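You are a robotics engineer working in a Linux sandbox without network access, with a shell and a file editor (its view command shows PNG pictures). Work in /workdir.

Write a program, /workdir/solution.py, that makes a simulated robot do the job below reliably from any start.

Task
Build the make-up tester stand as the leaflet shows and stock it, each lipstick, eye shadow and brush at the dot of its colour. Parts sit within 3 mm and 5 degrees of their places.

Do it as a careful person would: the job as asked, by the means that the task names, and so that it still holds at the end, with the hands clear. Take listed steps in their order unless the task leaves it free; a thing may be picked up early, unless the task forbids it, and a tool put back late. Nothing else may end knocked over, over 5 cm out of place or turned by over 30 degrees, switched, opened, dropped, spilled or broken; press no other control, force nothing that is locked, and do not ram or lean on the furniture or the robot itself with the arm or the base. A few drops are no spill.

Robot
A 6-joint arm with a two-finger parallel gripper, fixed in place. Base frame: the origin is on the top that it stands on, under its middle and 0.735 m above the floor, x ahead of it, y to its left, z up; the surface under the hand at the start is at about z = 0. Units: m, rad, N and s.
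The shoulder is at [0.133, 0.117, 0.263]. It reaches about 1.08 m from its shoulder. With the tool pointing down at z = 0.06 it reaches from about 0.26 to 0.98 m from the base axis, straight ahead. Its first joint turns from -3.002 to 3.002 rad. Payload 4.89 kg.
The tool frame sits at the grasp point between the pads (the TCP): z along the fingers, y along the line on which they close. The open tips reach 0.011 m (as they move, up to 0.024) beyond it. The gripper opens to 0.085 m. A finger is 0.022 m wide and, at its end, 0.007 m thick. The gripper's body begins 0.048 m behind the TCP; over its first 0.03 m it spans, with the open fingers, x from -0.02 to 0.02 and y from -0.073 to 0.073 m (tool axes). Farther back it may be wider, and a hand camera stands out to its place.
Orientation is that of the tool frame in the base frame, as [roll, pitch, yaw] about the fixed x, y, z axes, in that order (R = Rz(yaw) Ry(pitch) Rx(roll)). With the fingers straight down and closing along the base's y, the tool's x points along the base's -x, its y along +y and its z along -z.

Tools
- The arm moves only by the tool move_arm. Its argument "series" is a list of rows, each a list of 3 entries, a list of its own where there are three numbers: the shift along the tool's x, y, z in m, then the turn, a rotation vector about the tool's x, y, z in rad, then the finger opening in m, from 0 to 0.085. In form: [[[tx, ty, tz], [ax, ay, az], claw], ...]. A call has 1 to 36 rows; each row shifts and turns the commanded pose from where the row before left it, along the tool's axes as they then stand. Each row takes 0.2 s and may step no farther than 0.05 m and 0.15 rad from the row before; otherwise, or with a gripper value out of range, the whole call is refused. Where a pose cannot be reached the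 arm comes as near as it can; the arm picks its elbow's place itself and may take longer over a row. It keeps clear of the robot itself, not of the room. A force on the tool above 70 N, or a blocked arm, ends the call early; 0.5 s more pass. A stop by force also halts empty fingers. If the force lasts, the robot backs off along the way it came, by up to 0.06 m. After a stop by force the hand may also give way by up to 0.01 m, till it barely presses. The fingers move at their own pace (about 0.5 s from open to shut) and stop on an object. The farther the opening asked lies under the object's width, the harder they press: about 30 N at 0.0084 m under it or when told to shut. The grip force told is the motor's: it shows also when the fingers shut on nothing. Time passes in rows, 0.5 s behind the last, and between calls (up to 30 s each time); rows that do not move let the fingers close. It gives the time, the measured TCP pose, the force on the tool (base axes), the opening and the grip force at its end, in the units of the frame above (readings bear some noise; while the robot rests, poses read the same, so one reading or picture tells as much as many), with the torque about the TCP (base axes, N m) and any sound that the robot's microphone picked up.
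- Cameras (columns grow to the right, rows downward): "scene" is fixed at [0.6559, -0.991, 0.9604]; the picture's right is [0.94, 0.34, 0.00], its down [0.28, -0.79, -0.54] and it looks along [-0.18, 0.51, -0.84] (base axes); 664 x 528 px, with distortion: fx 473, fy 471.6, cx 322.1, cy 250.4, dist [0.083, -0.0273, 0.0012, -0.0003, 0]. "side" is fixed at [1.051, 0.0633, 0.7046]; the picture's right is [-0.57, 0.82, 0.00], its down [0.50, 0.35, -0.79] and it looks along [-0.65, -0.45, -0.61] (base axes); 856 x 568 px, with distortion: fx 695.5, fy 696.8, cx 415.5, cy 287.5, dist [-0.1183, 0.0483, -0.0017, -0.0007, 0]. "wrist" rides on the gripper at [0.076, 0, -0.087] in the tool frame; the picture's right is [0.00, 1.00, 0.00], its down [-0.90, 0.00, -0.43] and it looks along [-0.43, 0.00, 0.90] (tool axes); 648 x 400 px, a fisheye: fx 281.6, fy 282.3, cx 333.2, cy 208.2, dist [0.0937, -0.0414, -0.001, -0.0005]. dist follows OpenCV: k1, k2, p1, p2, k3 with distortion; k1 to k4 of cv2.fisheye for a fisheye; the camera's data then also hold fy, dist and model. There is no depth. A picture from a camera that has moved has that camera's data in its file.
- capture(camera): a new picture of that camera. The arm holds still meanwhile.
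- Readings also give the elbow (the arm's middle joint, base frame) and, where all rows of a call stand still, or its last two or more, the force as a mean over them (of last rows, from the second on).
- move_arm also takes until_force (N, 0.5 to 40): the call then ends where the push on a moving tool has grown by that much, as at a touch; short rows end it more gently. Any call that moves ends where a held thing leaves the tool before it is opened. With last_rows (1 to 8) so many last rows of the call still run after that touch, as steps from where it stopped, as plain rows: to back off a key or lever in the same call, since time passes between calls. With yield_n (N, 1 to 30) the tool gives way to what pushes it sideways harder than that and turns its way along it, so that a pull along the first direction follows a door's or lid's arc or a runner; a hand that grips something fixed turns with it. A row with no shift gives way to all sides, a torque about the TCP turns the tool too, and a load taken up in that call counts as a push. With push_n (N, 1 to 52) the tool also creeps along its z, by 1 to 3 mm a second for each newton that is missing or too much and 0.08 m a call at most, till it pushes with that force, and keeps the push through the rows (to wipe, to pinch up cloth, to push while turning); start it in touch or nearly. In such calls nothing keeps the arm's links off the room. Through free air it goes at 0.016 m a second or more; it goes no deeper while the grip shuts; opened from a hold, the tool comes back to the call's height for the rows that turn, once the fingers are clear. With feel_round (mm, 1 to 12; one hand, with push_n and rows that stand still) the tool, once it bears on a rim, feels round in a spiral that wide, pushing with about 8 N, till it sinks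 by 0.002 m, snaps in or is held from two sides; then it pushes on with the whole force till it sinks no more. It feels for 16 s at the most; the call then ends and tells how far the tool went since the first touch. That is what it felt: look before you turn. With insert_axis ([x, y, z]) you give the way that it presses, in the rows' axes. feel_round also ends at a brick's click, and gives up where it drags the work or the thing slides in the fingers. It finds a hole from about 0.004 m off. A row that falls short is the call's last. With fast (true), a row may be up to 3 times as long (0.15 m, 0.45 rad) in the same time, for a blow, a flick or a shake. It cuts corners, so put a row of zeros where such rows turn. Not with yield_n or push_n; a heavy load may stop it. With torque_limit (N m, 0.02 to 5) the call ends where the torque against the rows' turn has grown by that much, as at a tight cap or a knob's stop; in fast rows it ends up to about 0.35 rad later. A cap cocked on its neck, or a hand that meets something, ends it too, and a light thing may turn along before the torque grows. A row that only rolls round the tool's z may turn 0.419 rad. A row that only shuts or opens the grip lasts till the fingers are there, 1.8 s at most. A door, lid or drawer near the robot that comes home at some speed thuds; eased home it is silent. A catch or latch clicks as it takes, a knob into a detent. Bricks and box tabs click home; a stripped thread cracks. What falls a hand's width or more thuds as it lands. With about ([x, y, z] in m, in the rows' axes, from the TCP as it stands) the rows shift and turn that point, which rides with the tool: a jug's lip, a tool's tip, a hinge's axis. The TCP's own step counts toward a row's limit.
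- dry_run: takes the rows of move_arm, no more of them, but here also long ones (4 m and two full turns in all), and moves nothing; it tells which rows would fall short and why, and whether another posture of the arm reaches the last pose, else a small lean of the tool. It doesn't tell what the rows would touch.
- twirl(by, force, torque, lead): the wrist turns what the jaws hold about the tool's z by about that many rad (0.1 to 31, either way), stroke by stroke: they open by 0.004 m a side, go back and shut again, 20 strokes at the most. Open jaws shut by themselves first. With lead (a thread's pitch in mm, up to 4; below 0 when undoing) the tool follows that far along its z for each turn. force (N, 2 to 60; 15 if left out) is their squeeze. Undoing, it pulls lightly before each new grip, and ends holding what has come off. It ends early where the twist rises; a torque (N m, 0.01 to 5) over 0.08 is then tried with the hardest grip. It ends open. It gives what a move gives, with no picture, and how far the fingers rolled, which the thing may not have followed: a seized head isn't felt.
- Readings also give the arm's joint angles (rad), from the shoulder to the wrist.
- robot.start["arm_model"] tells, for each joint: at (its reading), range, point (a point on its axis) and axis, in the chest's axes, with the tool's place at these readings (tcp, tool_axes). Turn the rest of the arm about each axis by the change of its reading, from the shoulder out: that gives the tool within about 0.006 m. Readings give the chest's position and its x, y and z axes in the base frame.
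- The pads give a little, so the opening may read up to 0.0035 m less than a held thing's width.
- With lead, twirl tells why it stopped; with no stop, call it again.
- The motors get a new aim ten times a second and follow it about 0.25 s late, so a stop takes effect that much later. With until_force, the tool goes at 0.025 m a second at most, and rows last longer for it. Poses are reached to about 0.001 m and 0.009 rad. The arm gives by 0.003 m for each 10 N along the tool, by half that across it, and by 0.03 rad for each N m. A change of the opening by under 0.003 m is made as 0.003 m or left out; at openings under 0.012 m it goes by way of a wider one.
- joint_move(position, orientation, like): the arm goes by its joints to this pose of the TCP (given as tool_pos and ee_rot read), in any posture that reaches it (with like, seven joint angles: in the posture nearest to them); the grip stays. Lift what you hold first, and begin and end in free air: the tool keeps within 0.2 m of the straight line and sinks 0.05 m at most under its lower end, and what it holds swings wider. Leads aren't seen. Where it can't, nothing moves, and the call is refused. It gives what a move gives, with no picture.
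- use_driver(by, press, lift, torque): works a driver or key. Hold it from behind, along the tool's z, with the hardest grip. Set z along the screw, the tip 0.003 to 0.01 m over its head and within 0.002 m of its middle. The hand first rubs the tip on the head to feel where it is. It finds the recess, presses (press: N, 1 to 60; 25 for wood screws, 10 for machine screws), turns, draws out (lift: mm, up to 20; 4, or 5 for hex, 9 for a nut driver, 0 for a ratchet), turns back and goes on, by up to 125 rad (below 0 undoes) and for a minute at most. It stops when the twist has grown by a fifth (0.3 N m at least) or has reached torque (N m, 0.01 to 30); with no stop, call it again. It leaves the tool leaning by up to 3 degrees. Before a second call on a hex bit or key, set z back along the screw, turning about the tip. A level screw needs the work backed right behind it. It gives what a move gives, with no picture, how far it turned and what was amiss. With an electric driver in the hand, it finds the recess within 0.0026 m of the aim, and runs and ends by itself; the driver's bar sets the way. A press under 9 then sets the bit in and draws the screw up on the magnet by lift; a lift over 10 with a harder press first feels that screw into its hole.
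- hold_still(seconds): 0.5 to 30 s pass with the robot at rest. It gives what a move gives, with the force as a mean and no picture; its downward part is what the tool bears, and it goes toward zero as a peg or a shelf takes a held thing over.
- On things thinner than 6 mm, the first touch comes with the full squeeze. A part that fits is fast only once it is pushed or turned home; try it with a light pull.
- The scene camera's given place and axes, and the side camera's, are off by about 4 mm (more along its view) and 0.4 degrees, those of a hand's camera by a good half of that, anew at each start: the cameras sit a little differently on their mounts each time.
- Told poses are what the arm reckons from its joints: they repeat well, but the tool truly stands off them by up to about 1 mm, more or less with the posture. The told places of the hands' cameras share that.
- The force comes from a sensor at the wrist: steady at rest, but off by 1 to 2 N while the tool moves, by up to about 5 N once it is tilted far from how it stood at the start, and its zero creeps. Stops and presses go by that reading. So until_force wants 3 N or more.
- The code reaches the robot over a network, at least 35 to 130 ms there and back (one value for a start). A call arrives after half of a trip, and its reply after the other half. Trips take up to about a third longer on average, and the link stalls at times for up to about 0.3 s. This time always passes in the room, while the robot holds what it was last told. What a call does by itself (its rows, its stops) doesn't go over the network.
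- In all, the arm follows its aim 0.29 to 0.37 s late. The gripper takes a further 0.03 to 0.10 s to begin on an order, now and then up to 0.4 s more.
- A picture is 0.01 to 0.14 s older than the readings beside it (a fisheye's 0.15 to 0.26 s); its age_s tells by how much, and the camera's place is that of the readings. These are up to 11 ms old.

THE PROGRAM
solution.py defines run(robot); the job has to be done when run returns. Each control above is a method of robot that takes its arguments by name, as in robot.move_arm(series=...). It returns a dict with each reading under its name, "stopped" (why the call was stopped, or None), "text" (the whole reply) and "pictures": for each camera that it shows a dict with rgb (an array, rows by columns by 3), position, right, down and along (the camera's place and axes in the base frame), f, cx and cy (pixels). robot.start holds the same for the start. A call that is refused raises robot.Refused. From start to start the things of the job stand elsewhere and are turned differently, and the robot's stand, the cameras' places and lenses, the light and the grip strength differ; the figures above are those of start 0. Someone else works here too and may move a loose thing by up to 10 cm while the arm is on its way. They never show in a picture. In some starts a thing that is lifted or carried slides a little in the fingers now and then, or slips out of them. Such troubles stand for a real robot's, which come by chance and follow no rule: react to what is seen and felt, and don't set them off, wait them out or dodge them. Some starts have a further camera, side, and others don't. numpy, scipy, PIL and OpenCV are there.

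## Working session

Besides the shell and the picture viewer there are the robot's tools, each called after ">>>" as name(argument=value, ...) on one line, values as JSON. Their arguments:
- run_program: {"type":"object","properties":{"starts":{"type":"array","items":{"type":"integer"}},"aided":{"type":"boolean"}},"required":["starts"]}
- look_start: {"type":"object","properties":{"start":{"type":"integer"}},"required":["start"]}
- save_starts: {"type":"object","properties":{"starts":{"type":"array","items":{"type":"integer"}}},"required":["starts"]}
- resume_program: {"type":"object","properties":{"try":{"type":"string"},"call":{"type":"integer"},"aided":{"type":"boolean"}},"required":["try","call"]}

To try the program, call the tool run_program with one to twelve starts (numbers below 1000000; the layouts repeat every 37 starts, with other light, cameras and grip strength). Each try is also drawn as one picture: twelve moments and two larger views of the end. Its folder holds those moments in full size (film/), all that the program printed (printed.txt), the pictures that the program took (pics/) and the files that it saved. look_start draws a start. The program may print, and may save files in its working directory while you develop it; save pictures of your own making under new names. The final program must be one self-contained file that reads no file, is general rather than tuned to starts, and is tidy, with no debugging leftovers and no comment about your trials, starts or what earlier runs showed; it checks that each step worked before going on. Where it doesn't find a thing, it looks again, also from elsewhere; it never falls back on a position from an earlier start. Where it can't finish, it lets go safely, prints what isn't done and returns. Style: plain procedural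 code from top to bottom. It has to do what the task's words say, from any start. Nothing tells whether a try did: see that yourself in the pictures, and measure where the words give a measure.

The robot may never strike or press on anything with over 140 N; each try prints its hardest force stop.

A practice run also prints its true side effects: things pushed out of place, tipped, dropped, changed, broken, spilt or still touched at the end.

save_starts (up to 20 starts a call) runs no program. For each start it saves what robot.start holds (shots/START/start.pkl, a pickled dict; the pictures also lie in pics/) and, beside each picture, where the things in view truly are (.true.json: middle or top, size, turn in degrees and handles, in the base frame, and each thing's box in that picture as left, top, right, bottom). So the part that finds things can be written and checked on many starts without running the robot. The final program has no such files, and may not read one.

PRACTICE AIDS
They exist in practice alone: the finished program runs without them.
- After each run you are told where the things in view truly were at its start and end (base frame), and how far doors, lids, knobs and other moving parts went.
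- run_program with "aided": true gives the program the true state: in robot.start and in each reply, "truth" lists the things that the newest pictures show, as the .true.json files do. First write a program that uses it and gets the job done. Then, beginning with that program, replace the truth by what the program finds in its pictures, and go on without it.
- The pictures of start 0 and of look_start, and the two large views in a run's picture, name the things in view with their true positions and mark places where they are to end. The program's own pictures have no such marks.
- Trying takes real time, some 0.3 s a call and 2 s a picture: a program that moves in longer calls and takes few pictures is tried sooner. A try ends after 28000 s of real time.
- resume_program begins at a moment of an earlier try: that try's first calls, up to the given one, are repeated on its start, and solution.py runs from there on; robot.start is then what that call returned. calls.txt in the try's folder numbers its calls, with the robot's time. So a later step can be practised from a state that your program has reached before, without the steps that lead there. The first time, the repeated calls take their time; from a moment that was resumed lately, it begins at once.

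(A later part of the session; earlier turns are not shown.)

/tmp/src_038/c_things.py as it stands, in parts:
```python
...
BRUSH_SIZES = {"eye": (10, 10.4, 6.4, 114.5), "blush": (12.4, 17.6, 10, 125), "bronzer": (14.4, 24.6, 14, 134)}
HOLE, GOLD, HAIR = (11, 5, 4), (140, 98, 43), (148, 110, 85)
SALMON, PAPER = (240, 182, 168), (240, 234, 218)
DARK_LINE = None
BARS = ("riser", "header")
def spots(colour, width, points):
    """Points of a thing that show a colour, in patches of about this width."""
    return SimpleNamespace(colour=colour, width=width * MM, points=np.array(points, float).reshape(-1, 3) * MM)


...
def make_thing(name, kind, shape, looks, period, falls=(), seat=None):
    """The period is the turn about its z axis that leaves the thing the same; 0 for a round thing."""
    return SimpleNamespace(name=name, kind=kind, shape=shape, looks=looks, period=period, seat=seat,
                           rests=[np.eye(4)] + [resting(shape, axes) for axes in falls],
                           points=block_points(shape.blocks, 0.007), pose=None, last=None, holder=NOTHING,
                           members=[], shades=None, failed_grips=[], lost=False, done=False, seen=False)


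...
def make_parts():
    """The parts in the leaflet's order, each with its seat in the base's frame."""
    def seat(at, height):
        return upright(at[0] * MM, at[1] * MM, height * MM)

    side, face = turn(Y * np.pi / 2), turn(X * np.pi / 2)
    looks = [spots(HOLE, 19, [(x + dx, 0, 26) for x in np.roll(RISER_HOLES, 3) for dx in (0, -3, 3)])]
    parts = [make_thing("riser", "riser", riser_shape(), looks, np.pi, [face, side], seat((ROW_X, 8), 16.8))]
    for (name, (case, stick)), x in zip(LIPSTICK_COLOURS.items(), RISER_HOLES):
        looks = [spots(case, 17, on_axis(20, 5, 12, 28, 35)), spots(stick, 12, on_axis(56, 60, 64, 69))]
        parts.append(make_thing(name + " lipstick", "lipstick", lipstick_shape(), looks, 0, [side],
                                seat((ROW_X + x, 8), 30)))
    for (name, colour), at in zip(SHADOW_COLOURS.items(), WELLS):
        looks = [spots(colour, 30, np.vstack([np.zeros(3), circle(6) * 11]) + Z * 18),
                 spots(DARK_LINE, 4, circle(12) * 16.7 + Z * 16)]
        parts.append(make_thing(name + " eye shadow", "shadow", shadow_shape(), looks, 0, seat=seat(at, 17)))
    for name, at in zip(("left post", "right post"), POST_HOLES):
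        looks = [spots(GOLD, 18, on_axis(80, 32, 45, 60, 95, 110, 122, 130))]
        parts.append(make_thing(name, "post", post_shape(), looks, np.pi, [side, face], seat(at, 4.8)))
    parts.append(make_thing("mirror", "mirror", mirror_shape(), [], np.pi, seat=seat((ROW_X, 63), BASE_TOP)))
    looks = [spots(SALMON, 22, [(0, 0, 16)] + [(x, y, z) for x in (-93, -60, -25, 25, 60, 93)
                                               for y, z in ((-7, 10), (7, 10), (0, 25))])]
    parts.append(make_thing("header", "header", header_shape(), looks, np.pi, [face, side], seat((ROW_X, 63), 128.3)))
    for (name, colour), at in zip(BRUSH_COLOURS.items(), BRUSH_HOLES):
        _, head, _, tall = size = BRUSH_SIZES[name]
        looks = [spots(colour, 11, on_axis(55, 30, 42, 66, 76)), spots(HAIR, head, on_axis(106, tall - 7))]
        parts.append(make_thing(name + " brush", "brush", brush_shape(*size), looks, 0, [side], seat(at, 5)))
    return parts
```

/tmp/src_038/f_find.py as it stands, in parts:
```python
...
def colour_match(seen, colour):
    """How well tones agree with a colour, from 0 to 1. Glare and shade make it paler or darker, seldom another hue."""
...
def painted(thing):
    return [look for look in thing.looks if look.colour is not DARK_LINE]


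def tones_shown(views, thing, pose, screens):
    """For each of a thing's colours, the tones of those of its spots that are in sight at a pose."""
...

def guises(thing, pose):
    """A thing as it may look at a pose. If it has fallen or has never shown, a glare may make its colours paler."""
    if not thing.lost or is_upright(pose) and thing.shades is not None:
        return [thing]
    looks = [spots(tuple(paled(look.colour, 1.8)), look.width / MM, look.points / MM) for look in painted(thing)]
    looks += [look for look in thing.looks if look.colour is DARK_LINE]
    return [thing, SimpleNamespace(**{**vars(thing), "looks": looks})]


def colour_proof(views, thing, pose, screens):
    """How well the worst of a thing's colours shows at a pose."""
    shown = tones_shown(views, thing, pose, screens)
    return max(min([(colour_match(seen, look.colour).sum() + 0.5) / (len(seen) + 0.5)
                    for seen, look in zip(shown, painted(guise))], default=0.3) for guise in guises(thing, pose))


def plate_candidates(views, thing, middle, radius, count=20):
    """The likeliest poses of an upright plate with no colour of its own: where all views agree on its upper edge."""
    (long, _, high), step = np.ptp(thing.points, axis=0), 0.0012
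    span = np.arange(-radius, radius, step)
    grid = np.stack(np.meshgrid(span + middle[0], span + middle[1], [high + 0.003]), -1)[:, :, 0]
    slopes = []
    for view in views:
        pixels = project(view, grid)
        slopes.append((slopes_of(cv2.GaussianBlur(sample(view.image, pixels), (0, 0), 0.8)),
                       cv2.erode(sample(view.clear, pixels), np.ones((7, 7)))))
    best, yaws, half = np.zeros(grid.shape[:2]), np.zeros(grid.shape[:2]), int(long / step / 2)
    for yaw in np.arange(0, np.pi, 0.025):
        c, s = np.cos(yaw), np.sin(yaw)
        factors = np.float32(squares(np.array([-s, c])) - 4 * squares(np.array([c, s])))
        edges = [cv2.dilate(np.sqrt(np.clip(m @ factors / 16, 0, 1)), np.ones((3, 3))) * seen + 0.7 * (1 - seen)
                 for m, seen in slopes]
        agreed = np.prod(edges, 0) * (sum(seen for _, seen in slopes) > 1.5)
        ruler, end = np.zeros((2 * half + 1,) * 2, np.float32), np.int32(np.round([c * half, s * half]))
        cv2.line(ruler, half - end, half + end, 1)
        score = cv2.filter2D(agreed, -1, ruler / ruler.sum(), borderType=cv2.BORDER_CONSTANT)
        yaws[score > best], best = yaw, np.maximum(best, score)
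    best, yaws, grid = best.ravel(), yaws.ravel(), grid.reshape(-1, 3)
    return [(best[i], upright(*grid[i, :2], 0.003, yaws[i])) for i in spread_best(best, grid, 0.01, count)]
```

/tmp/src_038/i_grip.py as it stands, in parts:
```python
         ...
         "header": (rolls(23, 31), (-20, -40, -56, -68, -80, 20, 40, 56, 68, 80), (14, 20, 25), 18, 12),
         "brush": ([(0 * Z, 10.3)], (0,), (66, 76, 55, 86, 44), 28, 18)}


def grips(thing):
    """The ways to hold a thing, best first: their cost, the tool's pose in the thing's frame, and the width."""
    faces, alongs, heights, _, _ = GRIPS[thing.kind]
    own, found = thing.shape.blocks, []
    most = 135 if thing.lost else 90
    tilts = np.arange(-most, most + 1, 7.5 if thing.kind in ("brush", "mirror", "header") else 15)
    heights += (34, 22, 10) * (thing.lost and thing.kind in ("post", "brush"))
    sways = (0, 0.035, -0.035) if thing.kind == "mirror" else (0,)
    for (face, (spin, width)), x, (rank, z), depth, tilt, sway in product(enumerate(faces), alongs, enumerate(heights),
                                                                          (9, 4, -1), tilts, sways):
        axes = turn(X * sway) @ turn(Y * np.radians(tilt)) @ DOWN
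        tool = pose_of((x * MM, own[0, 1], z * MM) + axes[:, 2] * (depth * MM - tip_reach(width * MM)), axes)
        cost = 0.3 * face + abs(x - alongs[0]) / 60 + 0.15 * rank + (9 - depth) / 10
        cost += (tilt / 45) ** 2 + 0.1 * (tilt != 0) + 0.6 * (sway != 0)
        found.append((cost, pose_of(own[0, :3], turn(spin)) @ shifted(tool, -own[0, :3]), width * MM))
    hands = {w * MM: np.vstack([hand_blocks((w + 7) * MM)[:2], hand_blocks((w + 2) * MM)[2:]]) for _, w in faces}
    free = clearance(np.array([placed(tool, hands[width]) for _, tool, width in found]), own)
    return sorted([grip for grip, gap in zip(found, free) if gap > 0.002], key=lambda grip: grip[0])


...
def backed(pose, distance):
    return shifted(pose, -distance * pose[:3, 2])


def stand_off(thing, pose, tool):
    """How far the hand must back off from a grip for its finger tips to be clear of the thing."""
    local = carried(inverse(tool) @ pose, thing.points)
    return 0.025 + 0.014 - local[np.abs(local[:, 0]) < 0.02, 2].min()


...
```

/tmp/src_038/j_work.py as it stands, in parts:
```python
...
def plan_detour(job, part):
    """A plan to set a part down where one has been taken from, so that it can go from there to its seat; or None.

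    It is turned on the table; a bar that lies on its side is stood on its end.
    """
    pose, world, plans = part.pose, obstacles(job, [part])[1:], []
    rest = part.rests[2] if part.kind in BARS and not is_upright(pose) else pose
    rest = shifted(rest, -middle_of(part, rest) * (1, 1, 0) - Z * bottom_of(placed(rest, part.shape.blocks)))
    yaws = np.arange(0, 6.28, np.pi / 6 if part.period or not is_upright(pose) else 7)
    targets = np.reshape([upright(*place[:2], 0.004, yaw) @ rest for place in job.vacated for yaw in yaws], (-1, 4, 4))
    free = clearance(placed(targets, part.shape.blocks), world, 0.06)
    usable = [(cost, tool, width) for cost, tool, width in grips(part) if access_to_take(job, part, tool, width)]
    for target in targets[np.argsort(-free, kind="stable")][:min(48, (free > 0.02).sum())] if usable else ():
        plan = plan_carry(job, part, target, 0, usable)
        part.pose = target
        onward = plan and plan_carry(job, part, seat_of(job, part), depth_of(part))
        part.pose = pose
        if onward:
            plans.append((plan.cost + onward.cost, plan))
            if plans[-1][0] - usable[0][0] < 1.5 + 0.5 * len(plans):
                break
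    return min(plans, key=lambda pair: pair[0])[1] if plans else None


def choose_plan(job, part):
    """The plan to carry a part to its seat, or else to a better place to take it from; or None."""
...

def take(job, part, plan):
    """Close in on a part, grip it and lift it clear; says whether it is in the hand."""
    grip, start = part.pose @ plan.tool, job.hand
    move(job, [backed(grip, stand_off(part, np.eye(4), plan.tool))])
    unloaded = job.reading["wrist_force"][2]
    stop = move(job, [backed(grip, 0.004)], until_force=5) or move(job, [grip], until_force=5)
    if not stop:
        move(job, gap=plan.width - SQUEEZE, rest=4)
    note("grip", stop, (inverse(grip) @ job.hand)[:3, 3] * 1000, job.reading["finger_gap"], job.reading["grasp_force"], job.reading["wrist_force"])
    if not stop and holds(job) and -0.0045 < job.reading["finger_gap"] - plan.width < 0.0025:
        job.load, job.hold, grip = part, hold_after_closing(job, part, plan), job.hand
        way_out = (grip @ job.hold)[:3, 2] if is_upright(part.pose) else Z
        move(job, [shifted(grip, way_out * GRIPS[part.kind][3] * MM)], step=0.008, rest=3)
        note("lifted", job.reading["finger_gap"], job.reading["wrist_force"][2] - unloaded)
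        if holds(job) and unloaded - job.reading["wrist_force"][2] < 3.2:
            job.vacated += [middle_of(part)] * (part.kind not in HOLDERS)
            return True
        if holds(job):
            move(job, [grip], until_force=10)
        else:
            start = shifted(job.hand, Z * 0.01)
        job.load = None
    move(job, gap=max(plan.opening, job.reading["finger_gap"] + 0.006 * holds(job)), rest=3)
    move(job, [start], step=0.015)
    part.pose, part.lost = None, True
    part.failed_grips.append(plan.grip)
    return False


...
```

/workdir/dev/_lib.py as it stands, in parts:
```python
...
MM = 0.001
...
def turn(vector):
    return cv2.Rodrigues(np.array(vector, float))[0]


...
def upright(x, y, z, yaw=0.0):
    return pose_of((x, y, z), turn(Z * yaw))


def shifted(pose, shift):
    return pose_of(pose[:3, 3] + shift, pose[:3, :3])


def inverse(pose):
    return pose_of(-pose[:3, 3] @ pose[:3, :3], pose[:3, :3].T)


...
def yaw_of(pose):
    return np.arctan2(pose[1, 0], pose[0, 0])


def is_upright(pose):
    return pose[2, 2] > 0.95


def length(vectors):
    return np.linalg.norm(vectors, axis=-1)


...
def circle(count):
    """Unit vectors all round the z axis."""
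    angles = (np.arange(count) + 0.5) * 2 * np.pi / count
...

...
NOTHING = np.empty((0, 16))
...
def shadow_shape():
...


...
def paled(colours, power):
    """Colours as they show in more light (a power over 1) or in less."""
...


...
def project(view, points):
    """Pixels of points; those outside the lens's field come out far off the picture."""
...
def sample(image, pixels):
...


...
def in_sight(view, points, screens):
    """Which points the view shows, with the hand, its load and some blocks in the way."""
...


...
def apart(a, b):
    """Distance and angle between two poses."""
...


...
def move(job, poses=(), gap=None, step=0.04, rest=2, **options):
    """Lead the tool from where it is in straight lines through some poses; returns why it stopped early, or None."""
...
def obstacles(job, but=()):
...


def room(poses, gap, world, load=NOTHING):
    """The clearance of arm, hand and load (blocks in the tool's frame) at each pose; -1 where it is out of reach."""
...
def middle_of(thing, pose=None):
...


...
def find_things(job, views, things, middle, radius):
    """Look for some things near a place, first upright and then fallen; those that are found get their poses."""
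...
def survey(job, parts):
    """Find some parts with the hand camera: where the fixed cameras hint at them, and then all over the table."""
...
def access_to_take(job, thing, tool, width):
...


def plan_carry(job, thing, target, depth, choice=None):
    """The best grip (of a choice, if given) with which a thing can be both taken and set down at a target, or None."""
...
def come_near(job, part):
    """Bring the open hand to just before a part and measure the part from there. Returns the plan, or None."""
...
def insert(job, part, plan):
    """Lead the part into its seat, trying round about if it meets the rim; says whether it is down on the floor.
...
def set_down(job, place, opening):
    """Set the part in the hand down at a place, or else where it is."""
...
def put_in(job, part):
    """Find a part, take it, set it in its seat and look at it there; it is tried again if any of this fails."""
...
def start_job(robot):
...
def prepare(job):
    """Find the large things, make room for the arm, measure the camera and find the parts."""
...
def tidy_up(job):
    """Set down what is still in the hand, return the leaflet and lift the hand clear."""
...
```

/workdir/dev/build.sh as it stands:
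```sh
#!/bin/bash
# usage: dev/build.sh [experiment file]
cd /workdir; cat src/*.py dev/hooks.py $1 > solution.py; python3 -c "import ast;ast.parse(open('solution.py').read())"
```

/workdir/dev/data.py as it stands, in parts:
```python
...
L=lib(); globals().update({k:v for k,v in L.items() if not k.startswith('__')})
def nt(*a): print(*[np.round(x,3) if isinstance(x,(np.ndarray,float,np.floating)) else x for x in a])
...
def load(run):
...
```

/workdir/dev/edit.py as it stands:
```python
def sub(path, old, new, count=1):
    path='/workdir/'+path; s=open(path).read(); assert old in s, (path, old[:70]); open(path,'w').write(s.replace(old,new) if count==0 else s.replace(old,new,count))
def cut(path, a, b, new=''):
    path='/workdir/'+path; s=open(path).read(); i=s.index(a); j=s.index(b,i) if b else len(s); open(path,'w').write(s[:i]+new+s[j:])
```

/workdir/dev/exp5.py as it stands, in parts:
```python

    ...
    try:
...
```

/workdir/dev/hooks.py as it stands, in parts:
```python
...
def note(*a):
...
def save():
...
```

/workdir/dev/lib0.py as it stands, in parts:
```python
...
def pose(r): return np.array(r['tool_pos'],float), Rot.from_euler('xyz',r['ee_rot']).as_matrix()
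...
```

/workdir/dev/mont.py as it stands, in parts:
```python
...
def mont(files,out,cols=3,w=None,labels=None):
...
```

```bash
cd /workdir/dev; python3 - <<'E'
from edit import *
sub('src/c_things.py','''        looks = [spots(colour, 30, np.vstack([np.zeros(3), circle(6) * 11]) + Z * 18),
                 spots(DARK_LINE, 4, circle(12) * 16.7 + Z * 16)]
        parts.append(make_thing(name + " eye shadow", "shadow", shadow_shape(), looks, 0, seat=seat(at, 17)))''',
'''        looks = [spots(colour, 30, np.vstack([np.zeros(3), circle(6) * 11]) + Z * 18.2),
                 spots(DARK_LINE, 4, circle(12) * 16.7 + Z * 16)]
        falls = [turn(Y * np.pi), side]
        parts.append(make_thing(name + " eye shadow", "shadow", shadow_shape(), looks, 0, falls, seat(at, 17)))''')
sub('src/c_things.py','HOLE, GOLD, HAIR = (11, 5, 4), (140, 98, 43), (148, 110, 85)','HOLE, CASE, GOLD, HAIR = (11, 5, 4), (52, 50, 48), (140, 98, 43), (148, 110, 85)')
cut('src/f_find.py','def guises','def plate_candidates','''def guises(thing, pose):
    """A thing as it may look at a pose.

    A fallen eye shadow shows its case. If another part has fallen or has never shown, glare may make it look paler.
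    """
    if thing.kind == "shadow" and not is_upright(pose):
        looks = [spots(CASE, 30, np.vstack([np.zeros(3), circle(4) * 11]) + Z * 4)] + painted(thing)
        return [SimpleNamespace(**{**vars(thing), "looks": looks})]
    if not thing.lost or is_upright(pose) and thing.shades is not None:
        return [thing]
    looks = [spots(tuple(paled(look.colour, 1.8)), look.width / MM, look.points / MM) for look in painted(thing)]
    looks += [look for look in thing.looks if look.colour is DARK_LINE]
    return [thing, SimpleNamespace(**{**vars(thing), "looks": looks})]


def colour_proof(views, thing, pose, screens):
    """How well the worst of a thing's colours shows at a pose."""
    return max(min([(colour_match(seen, look.colour).sum() + 0.5) / (len(seen) + 0.5)
                    for seen, look in zip(tones_shown(views, guise, pose, screens), painted(guise))], default=0.3)
               for guise in guises(thing, pose))


''')
sub('src/i_grip.py','''    heights += (34, 22, 10) * (thing.lost and thing.kind in ("post", "brush"))
''','''    heights += FALLEN_HEIGHTS.get(thing.kind, ()) * thing.lost
''')
sub('src/i_grip.py','''28, 18)}


def grips''','''28, 18)}
FALLEN_HEIGHTS = {"shadow": (1,), "post": (34, 22, 10), "brush": (34, 22, 10)}


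def grips''')
sub('src/j_work.py','''    It is turned on the table; a bar that lies on its side is stood on its end.
''','''    It is turned on the table; a bar that lies on its side is stood on its end, an upturned eye shadow on its rim.
''')
sub('src/j_work.py','rest = part.rests[2] if part.kind in BARS and not is_upright(pose) else pose','rest = part.rests[2] if part.kind in (*BARS, "shadow") and not is_upright(pose) else pose')
sub('src/j_work.py','''def take(job, part, plan):
''','''def close_in(job, part, grip):
    """Bring the open fingers to a grip; returns why they stopped short, or None.

    If the back of a finger meets a neighbour on the last stretch, they go in again a little to the freer side.
    """
    move(job, [backed(grip, stand_off(part, np.eye(4), inverse(part.pose) @ grip))])
    stop = move(job, [backed(grip, 0.004)], until_force=5) or move(job, [grip], until_force=5)
    sides = [shifted(grip, grip[:3, 1] * way) for way in (0.002, -0.002)]
    if stop and apart(job.hand, grip)[0] < 0.012:
        side = sides[room(sides, job.gap, obstacles(job, [part])[1:]).argmax()]
        note("aside", (inverse(grip) @ job.hand)[:3, 3] * 1000, (side - grip)[:3, 3] * 1000)
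        move(job, [backed(job.hand, 0.006), backed(side, apart(job.hand, grip)[0] + 0.006)], rest=4)
        stop = move(job, [side], until_force=7)
    return stop


def take(job, part, plan):
''')
sub('src/j_work.py','''    move(job, [backed(grip, stand_off(part, np.eye(4), plan.tool))])
    unloaded = job.reading["wrist_force"][2]
    stop = move(job, [backed(grip, 0.004)], until_force=5) or move(job, [grip], until_force=5)
''','''    move(job, [backed(grip, stand_off(part, np.eye(4), plan.tool))])
    unloaded = job.reading["wrist_force"][2]
    stop = close_in(job, part, grip)
''')
sub('src/j_work.py','''    move(job, [backed(grip, stand_off(part, np.eye(4), inverse(part.pose) @ grip))])
''','')
E
cat > t13.py <<'E'
from data import *
L['note']=nt
job,D,V=load('039_start126')
for first in (97,109):
    e=D['log'][first]
    for t in job.things: t.pose=t.last=e['poses'][t.name]; t.done=t.name in e['done']
    for t in job.parts: t.holder=e['holders'][t.name]
    g=[t for t in job.parts if t.name.startswith('green')][0]; g.lost=True; g.shades=np.zeros((1,3))
    t0=time.time(); find_things(job,[V[first+i] for i in range(3)],job.parts,np.array([.81,-.435,0]),.24); print(time.time()-t0); print(g.pose.round(4))
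job.vacated=[middle_of(t,[x['poses'][t.name] for x in D['log'] if t.name not in x['done'] and x['poses'][t.name] is not None][-1]) for t in job.parts if t.done]
job.hand=e['hand']
for k in range(2):
    t0=time.time(); p=choose_plan(job,g); print(time.time()-t0)
    nt(p.direct,p.cost,p.target[:3,3],p.target[:3,2],(g.pose@p.tool)[:3,2],(p.target@p.spin@p.tool)[:3,2],p.grip[:3,3]*1000,p.opening,p.release)
    g.pose=p.target@p.spin
E
python3 t13.py
```

```text
sight green eye shadow [ 0.643 -0.264  0.01 ] 1.0 0.381 0.63 0.203 0.157
sight green eye shadow [ 0.638 -0.487  0.009] 1.0 0.348 0.417 0.251 0.185
sight green eye shadow [ 0.849 -0.428  0.018] -0.001 0.24 0.083 0.221 0.221
0.4783935546875Traceback (most recent call last):
  File "/workdir/dev/t13.py", line 9, in <module>
    t0=time.time(); find_things(job,[V[first+i] for i in range(3)],job.parts,np.array([.81,-.435,0]),.24); print(time.time()-t0); print(g.pose.round(4))
                                                                                                                                        ^^^^^^^^^^^^
AttributeError: 'NoneType' object has no attribute 'round'
```

```bash
cd /workdir/dev; python3 - <<'E'
from edit import *
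sub('src/f_find.py','''        looks = [spots(CASE, 30, np.vstack([np.zeros(3), circle(4) * 11]) + Z * 4)] + painted(thing)
        return [SimpleNamespace(**{**vars(thing), "looks": looks})]
''','''        case = spots(CASE, 30, np.vstack([np.zeros(3), circle(4) * 11]) + Z * 4)
        return [SimpleNamespace(**{**vars(thing), "looks": [case] + painted(thing) * int(pose[2, 2] > -0.5)})]
''')
E
python3 t13.py
```

```text
sight green eye shadow [ 0.643 -0.264  0.01 ] 1.0 0.381 0.63 0.203 0.157
sight green eye shadow [ 0.638 -0.487  0.009] 1.0 0.348 0.417 0.251 0.185
sight green eye shadow [ 0.851 -0.429  0.012] -1.0 0.233 0.243 0.745 0.745
sight green eye shadow [ 0.739 -0.578  0.011] -1.0 0.13 0.115 0.094 0.066
sight green eye shadow [ 0.849 -0.428  0.018] -0.001 0.24 0.083 0.221 0.221
0.6200144290924072Traceback (most recent call last):
  File "/workdir/dev/t13.py", line 9, in <module>
    t0=time.time(); find_things(job,[V[first+i] for i in range(3)],job.parts,np.array([.81,-.435,0]),.24); print(time.time()-t0); print(g.pose.round(4))
                                                                                                                                        ^^^^^^^^^^^^
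AttributeError: 'NoneType' object has no attribute 'round'
```

```bash
cd /workdir/dev; cat > t14.py <<'E'
from data import *
job,D,V=load('039_start126')
P=np.array([.852,-.43,.022]); vals=[]
for i,e in enumerate(D['log']):
    if e['t']>722:
        v=V[i]
        if in_sight(v,P[None],NOTHING)[0] and v.pose[2,3]-.02>.6*length(v.pose[:3,3]-P): vals.append(int(sample(v.image,project(v,P[None])).mean()))
print(sorted(vals))
import multiprocessing as mp
cv2.setNumThreads(1)
def one(run):
    job,D,V=load(run); out=[]
    N=[l for l in open(f'/workdir/runs/{run}/notes.txt') if ' visit ' in l][:3]
    ref=[e for e in D['log'] if not e['done']][-1]['poses']
    for l in N:
        t=float(l.split()[0]); place=np.array(eval(l.split('visit')[1])); ii=[i for i,e in enumerate(D['log']) if e['t']>t+.1][:3]
        if any(D['log'][i]['done'] for i in ii): break
        vs=[V[i] for i in ii]
        for g in [t for t in job.parts if t.kind=='shadow']:
            for t in job.parts: t.pose=t.last=ref[t.name]; t.lost=False; t.shades=np.zeros((len(painted(t)),3))
            if ref[g.name] is None or np.abs((ref[g.name][:3,3]-place)[:2]).max()>.22: continue
            g.pose=None; g.lost=True; rec=[]
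            L['note']=lambda *a: rec.append(a) if a[0]=='sight' else None
            find_things(job,vs,[g],place,.24)
            bad=[(round(a[3]),round(a[5],2),round(a[6],2)) for a in rec if a[3]<.9 and a[6]>.45]
            out.append((g.name[:4],None if g.pose is None else round(g.pose[2,2]),bad))
    return run,out
for case in ((60,58,56),(75,72,70)):
    L['CASE']=case
    runs=sorted(r.split('/')[-1] for x in ('037','029','031') for r in glob.glob('/workdir/runs/'+x+'*'))
    with mp.Pool(2) as p: R=p.map(one,runs,1)
    print(case,sum(len(o) for _,o in R),'wrong',[(r,x) for r,o in R for x in o if x[1]!=1],'max proof',sorted([(b[1],b[2],b[0],r[-3:],x[0]) for r,o in R for x in o for b in x[2]])[-10:])
E
python3 t14.py
```

```text
[67, 74, 78, 81, 83, 83, 85, 90, 93, 93, 94, 94, 96, 98, 104, 106, 108, 110, 111, 115, 121, 127, 128, 135, 149, 153, 161, 164, 173, 186, 213, 241, 246, 253, 254]
(60, 58, 56) 180 wrong [('031_start121', ('blue', None, [])), ('031_start121', ('yell', None, [])), ('031_start343', ('yell', None, [(0, np.float32(0.16), np.float64(0.5)), (0, np.float32(0.05), np.float64(0.47)), (0, np.float32(0.08), np.float64(0.46))])), ('031_start369', ('blue', None, [])), ('037_start121', ('blue', None, [(-1, np.float32(0.24), np.float64(0.45))])), ('037_start121', ('yell', None, [(-1, np.float32(0.24), np.float64(0.45))])), ('037_start528', ('blue', None, [])), ('037_start528', ('yell', None, [])), ('037_start560', ('blue', None, []))] max proof [(np.float32(0.1), np.float64(0.46), 0, '369', 'blue'), (np.float32(0.1), np.float64(0.48), -1, '101', 'grey'), (np.float32(0.11), np.float64(0.46), -1, '101', 'grey'), (np.float32(0.16), np.float64(0.5), 0, '343', 'yell'), (np.float32(0.16), np.float64(0.52), 0, '572', 'yell'), (np.float32(0.21), np.float64(0.52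), 0, '339', 'yell'), (np.float32(0.24), np.float64(0.45), -1, '121', 'blue'), (np.float32(0.24), np.float64(0.45), -1, '121', 'gree'), (np.float32(0.24), np.float64(0.45), -1, '121', 'teal'), (np.float32(0.24), np.float64(0.45), -1, '121', 'yell')]
(75, 72, 70) 180 wrong [('031_start121', ('blue', None, [])), ('031_start121', ('yell', None, [])), ('031_start343', ('yell', None, [(0, np.float32(0.17), np.float64(0.5))])), ('031_start369', ('blue', None, [])), ('037_start121', ('blue', None, [])), ('037_start121', ('yell', None, [])), ('037_start528', ('blue', None, [])), ('037_start528', ('yell', None, [])), ('037_start560', ('blue', None, []))] max proof [(np.float32(0.05), np.float64(0.52), 0, '343', 'blue'), (np.float32(0.05), np.float64(0.65), -1, '554', 'blue'), (np.float32(0.05), np.float64(0.66), -1, '107', 'blue'), (np.float32(0.06), np.float64(0.45), 0, '102', 'yell'), (np.float32(0.06), np.float64(0.46), 0, '560', 'yell'), (np.float32(0.06), np.float64(0.48), 0, '544', 'gree'), (np.float32(0.09), np.float64(0.47), 0, '585', 'yell'), (np.float32(0.13), np.float64(0.46), 0, '560', 'gree'), (np.float32(0.13), np.float64(0.47), -1, '101', 'grey'), (np.float32(0.17), np.float64(0.5), 0, '343', 'yell')]
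```

```bash
cd /workdir/dev; sed -i 's/(11, 5, 4), (52, 50, 48)/(11, 5, 4), (80, 78, 76)/' ../src/c_things.py; python3 t13.py; grep -n "" ../runs/039_start126/calls.txt | awk '$2>718 && $2<730'
```

```text
sight green eye shadow [ 0.643 -0.264  0.01 ] 1.0 0.381 0.63 0.203 0.157
sight green eye shadow [ 0.638 -0.487  0.009] 1.0 0.348 0.417 0.251 0.185
sight green eye shadow [ 0.851 -0.429  0.012] -1.0 0.297 0.323 0.732 0.732
sight green eye shadow [ 0.849 -0.428  0.018] -0.001 0.266 0.083 0.221 0.221
sight green eye shadow [ 0.653 -0.512  0.019] -0.015 0.207 0.044 0.292 0.324
costs shadow [[0.]]
0.5484170913696289
[[-0.873  -0.4877  0.0042  0.8508]
 [-0.4876  0.873   0.004  -0.4293]
 [-0.0056  0.0014 -1.      0.0211]
 [ 0.      0.      0.      1.    ]]
sight green eye shadow [ 0.641 -0.489  0.009] 1.0 0.365 0.533 0.194 0.098
sight green eye shadow [ 0.642 -0.261  0.01 ] 1.0 0.35 0.386 0.238 0.135
sight green eye shadow [ 0.749 -0.432  0.011] 1.0 0.328 0.411 0.037 0.023
sight green eye shadow [ 0.851 -0.429  0.012] -1.0 0.283 0.307 0.861 0.861
sight green eye shadow [ 0.843 -0.427  0.017] 0.004 0.257 0.303 0.296 0.296
sight green eye shadow [ 0.652 -0.504  0.021] 0.01 0.17 0.056 0.165 0.101
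costs shadow [[0.]]
0.6502046585083008
[[-0.9933  0.1154  0.0036  0.851 ]
 [ 0.1154  0.9933 -0.0106 -0.4289]
 [-0.0048 -0.0101 -0.9999  0.0213]
 [ 0.      0.      0.      1.    ]]
detour True
2.0296008586883545
False 7.526 [ 0.691 -0.229  0.022] [0.866 0.5   0.   ] [ 0.518  0.69  -0.505] [ 0.433  0.25  -0.866] [-12.232   0.     -6.062] 0.05 0.05
0.5968813896179199
True 1.68 [ 0.496 -0.404  0.017] [0. 0. 1.] [-0.612 -0.354 -0.707] [-0.569 -0.42  -0.707] [-13.523   0.     30.523] 0.05 0.05
330:330 718.4 s move_arm
331:331 720.1 s move_arm
332:332 721.6 s move_arm
333:333 722.9 s move_arm
334:334 723.0 s capture
335:335 723.1 s capture
336:336 727.3 s move_arm
337:337 727.4 s capture
```

```bash
cd /workdir; cat > dev/exp7.py <<'E'
RESUME=('039_start126',722)
def scenario(job, robot):
    job.table = upright(*job.leaflet.pose[:2, 3], 0, yaw_of(job.leaflet.pose)); job.gap = 0.0276
    g = [p for p in job.parts if p.name.startswith('green')][0]
    g.pose = None; g.lost = True; g.last = upright(.8118, -.4356, .0958); g.shades = np.zeros((1, 3))
    put_in(job, g); print(g.done, g.seen)
E
cat dev/exp5.py >> dev/exp7.py; dev/build.sh dev/exp7.py
```

```text
(no output)
```

>>> resume_program(try="039_start126", call=333)

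```text
start 126: the program ran to its end; ended at 844 s after 60 calls; force stops 0; side effects: none; picture: runs/040_start126/film.png
truly, at the start (base frame, m): tester stand base middle [0.441, -0.396, 0.012], turned 81.0 degrees; lipstick riser middle [0.169, -0.422, 0.018], turned 0.0 degrees; beige lipstick middle [0.775, -0.357, 0.04], turned 165.0 degrees; pink lipstick middle [0.699, -0.225, 0.036], turned 139.0 degrees; orange lipstick middle [0.798, -0.31, 0.04], turned -72.0 degrees; red lipstick middle [0.66, -0.261, 0.04], turned 51.0 degrees; purple lipstick middle [0.671, -0.339, 0.04], turned -145.0 degrees; brown lipstick middle [0.884, -0.227, 0.036], turned 39.0 degrees; blue eye shadow middle [0.8, -0.463, 0.013], turned 0.0 degrees; teal eye shadow middle [0.639, -0.394, 0.013], turned 25.0 degrees; green eye shadow middle [0.856, -0.426, 0.013], turned 143.0 degrees; yellow eye shadow middle [0.738, -0.462, 0.013], turned 12.0 degrees; grey eye shadow middle [0.76, -0.405, 0.013], turned 0.0 degrees; bronzer brush middle [0.225, -0.318, 0.071], turned -1.0 degrees; blush brush middle [0.275, -0.319, 0.067], turned -1.0 degrees; eye brush middle [0.175, -0.318, 0.062], turned -1.0 degrees
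truly, at the end (base frame, m): tester stand base middle [0.441, -0.396, 0.012], turned 81.0 degrees; lipstick riser middle [0.43, -0.416, 0.031], turned 82.0 degrees; beige lipstick middle [0.419, -0.498, 0.066], turned 112.0 degrees; pink lipstick middle [0.423, -0.465, 0.066], turned -137.0 degrees; orange lipstick middle [0.428, -0.432, 0.066], turned -5.0 degrees; red lipstick middle [0.432, -0.4, 0.066], turned 102.0 degrees; purple lipstick middle [0.437, -0.367, 0.066], turned -93.0 degrees; brown lipstick middle [0.442, -0.335, 0.066], turned 117.0 degrees; blue eye shadow middle [0.481, -0.505, 0.026], turned -54.0 degrees; teal eye shadow middle [0.49, -0.454, 0.026], turned -28.0 degrees; green eye shadow middle [0.497, -0.404, 0.026], turned 130.0 degrees; yellow eye shadow middle [0.738, -0.462, 0.013], turned 12.0 degrees; grey eye shadow middle [0.76, -0.405, 0.013], turned 0.0 degrees; bronzer brush middle [0.225, -0.318, 0.071], turned -1.0 degrees; blush brush middle [0.275, -0.319, 0.067], turned -1.0 degrees; eye brush middle [0.175, -0.318, 0.062], turned -1.0 degrees
True True
```

```bash
cd /workdir; cut -c1-190 runs/040_start126/notes.txt; python3 - <<'E'
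import sys,glob
sys.path.insert(0,'dev')
from mont import mont
P=sorted(glob.glob('runs/040_start126/pics/*_wrist.png'))[-12:]
mont(P,'v/a.png',4,480,[p[-13:-10] for p in P])
E
```

```text
 722.9 visit [0.8088, -0.4335, 0.0]
 736.7 confirm yellow eye shadow [0.3558, -0.3991, 0.6124] 0.5788 0.8769 0.8769
 736.7 confirm grey eye shadow [0.2769, -0.5676, 0.175] 0.8645 0.8837 0.8837
 736.7 sight green eye shadow [0.6399, -0.2647, 0.0097] 1.0 0.3261 0.3569 0.1757 0.1349
 736.7 sight green eye shadow [0.6402, -0.3648, 0.0111] 1.0 0.3012 0.4391 0.1152 0.0787
 736.7 sight green eye shadow [0.8508, -0.4297, 0.0129] -0.9999 0.254 0.3057 0.802 0.8057
 736.7 sight green eye shadow [0.8482, -0.4273, 0.0179] 0.0019 0.3014 0.1526 0.2934 0.2934
 736.7 sight green eye shadow [0.6327, -0.5052, 0.02] -0.0011 0.1762 0.0604 0.0707 0.0385
 736.7 costs shadow [[0.0]]
 736.7 costs shadow [[0.0]]
 736.7 detour True
 749.3 confirm green eye shadow [-0.5767, -0.2379, -0.0002] 0.4846 0.6842 0.6842
 749.3 detour True
 756.7 confirm green eye shadow [1.1848, 0.1884, -0.0002] 0.4152 0.6133 0.6133
 756.7 confirm green eye shadow [0.2468, 0.1031, -1.7873] 0.4253 0.8387 0.8331
 756.7 plan green eye shadow 7.9904 120.0 [-11.8157, 3.166, -6.0624] 0.042 at [851.5441, -429.5295, 20.1489] [0.012, -0.0004]
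 764.0 grip None [0.0737, 0.5314, -1.0101] 0.036 25.3 [0.6, 0.1, 0.8]
 765.7 lifted 0.036 -0.3
 778.2 touch 4 True [-1.1669, -0.6903, 0.708] [0.0, 0.3, 0.4] [-0.06, 0.15, -0.02]
 791.5 confirm green eye shadow [-1.2347, 10.9312, 0.0] 0.1065 0.4607 0.4607
 793.9 confirm green eye shadow [-0.3793, 2.3327, -0.0] 0.0923 0.5985 0.5985
 799.1 confirm green eye shadow [-1.3016, -5.0755, 0.0001] 0.1083 0.6103 0.6103
 799.1 confirm green eye shadow [-0.3811, -0.4056, -3.3503] 0.0735 0.6542 0.6542
 801.7 confirm green eye shadow [0.0977, -0.1682, -0.0] 0.1332 0.5865 0.5865
 801.7 confirm green eye shadow [-0.9095, -1.4402, -2.5462] 0.0813 0.7614 0.7614
 801.7 plan green eye shadow 1.9723 45.0 [-13.0625, 3.5001, 30.5233] 0.05 at [687.7502, -223.4633, 17.052] [0.8661, 0.4999]
 808.4 grip None [-0.2532, 0.3079, 0.3189] 0.0351 24.8 [-0.1, -1.5, 0.0]
 810.1 lifted 0.0351 -0.8
 821.2 hold [-0.16, 0.02, -0.0, 0.01, 0.0, 0.0, 0.1, 0.08] [-1.92, 0.12, -0.71, -0.01, 3.24, 0.01, 0.47, 0.39]
 821.2 host base [-0.8616, -2.2577, 0.0887] [0.0003, -0.0, 0.0535] 0.9038 0.4896
 825.8 touch 4 True [0.3376, 0.5586, 6.9544] [-0.3, -0.9, -0.6] [0.1, -0.1, 0.02]
 830.4 touch 4 True [-0.2228, 0.1126, 9.0803] [-0.3, -0.4, 0.3] [0.06, -0.11, 0.06]
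 832.3 slide 3.5803
 832.3 hold [-0.15, 0.55, -0.01, 0.01, 0.01, 0.01, 0.33, 0.28] [-3.27, 0.14, -1.28, 0.01, 5.58, 0.01, 0.3, 0.26]
 832.3 host base [-1.0106, -0.0128, 0.0641] [0.0002, -0.0, -0.0816] 0.7648 0.3027
 836.5 touch 4 True [0.181, -0.0883, 3.6933] [0.0, 0.3, -0.9] [-0.04, -0.04, 0.07]
 837.6 touch 12 True [-0.5694, 1.0439, 2.255] [1.2, -0.6, -0.5] [0.06, -0.04, -0.02]
 843.7 host base [0.7689, 0.2097, 0.1076] [0.0005, 0.0001, 0.3136] 0.8988 0.3932
 843.7 sits? green eye shadow [0.2728, 0.0853, 0.3798] 0.1635 0.4326 0.6468 0.539
```

View /workdir/v/a.png

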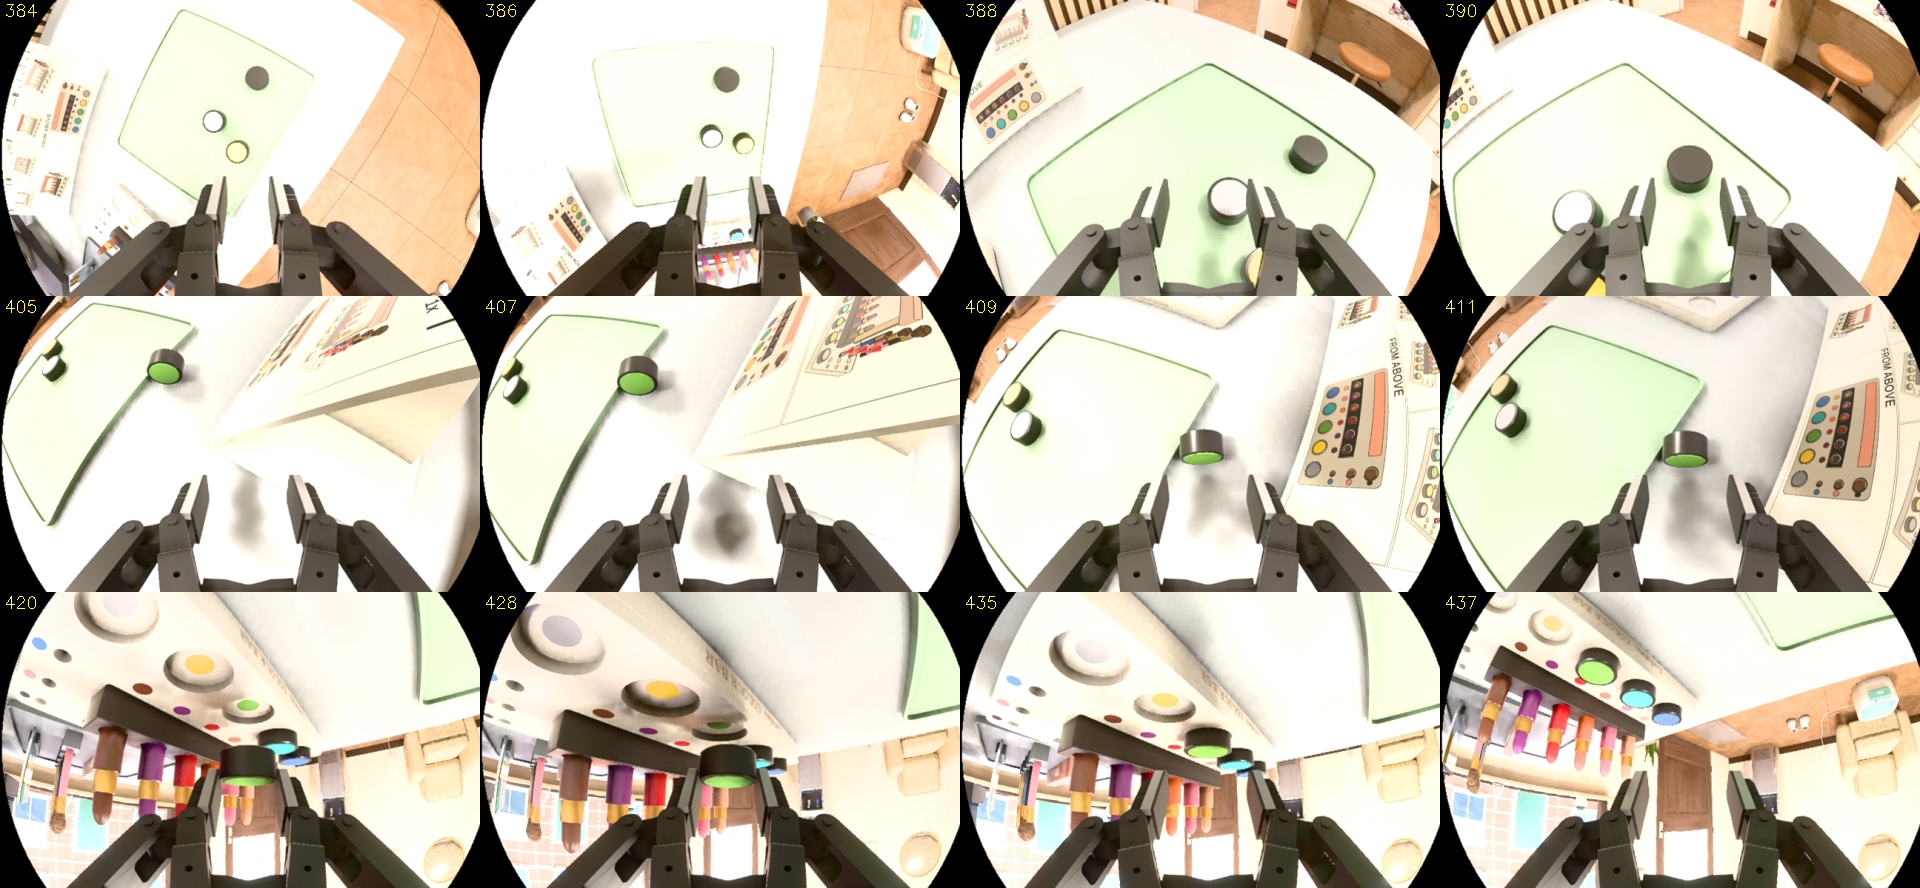

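```bash
cd /workdir/dev; grep -n "def paled" -A4 ../src/d_camera.py; python3 - <<'E'
from edit import *
cut('src/f_find.py','def guises','def colour_proof','''def lit(looks, power):
    """Some looks in a glare, or with a power under 1 in the shade."""
    return [look if look.colour is DARK_LINE else
            spots(tuple(paled(look.colour, power)), look.width / MM, look.points / MM) for look in looks]


def guises(thing, pose):
    """A thing as it may look at a pose.

    A fallen eye shadow shows its case. If another part has fallen or has never shown, glare may make it look paler.
    """
    choices = [thing.looks]
    if thing.kind == "shadow" and not is_upright(pose):
        case = spots(CASE, 30, np.vstack([np.zeros(3), circle(4) * 11]) + Z * 4)
        choices = [[case] + lit(painted(thing), 0.4) * int(pose[2, 2] > -0.5)]
    elif thing.lost and not (is_upright(pose) and thing.shades is not None):
        choices.append(lit(thing.looks, 1.8))
    return [SimpleNamespace(**{**vars(thing), "looks": looks}) for looks in choices]


''')
E
cat > exp8.py <<'E'

_choose = choose_plan
def turn_to(job, g, rest):
    global choose_plan
    def forced(job, part):
        m = middle_of(part); r = shifted(rest, -middle_of(part, rest) * (1, 1, 0))
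        use = [(c, t, w) for c, t, w in grips(part) if access_to_take(job, part, t, w)]
        plans = [plan_carry(job, part, upright(*m[:2], 0.004, y) @ r, 0, use) for y in np.arange(0, 6.28, np.pi / 6)] if use else []
        plans = [p for p in plans if p]
        return min(plans, key=lambda p: p.cost) if plans else None
    choose_plan = forced; g.lost = True
    plan = come_near(job, g); ok = plan is not None and take(job, g, plan)
    if ok: set_down(job, plan.target @ plan.spin, plan.release)
    choose_plan = _choose
    return ok
def run(robot):
    job = start_job(robot)
    try:
        prepare(job)
        put_in(job, job.riser)
        for p in job.parts[1:7]: put_in(job, p)
        S = [p for p in job.parts if p.kind == 'shadow']
        for k, g in enumerate(S):
            note('===== FLIP', g.name)
            if g.pose is None: survey(job, [g])
            ok = turn_to(job, g, g.rests[2])
            if ok and k % 2 == 0: ok = turn_to(job, g, g.rests[1])
            was = None if g.pose is None else round(g.pose[2, 2]); g.pose = None; t0 = job.reading['t']
            note('===== RECOVER', g.name)
            put_in(job, g); print(g.name, ok, was, g.done, g.seen, round(job.reading['t'] - t0))
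        tidy_up(job)
    finally: save()
E
cd ..; dev/build.sh dev/exp8.py
```

```text
9:def paled(colours, power):
10-    """Colours as they show in more light (a power over 1) or in less."""
11-    return 255 - 255 * (1 - np.asarray(colours, np.float32) / 255) ** power
12-
13-
```

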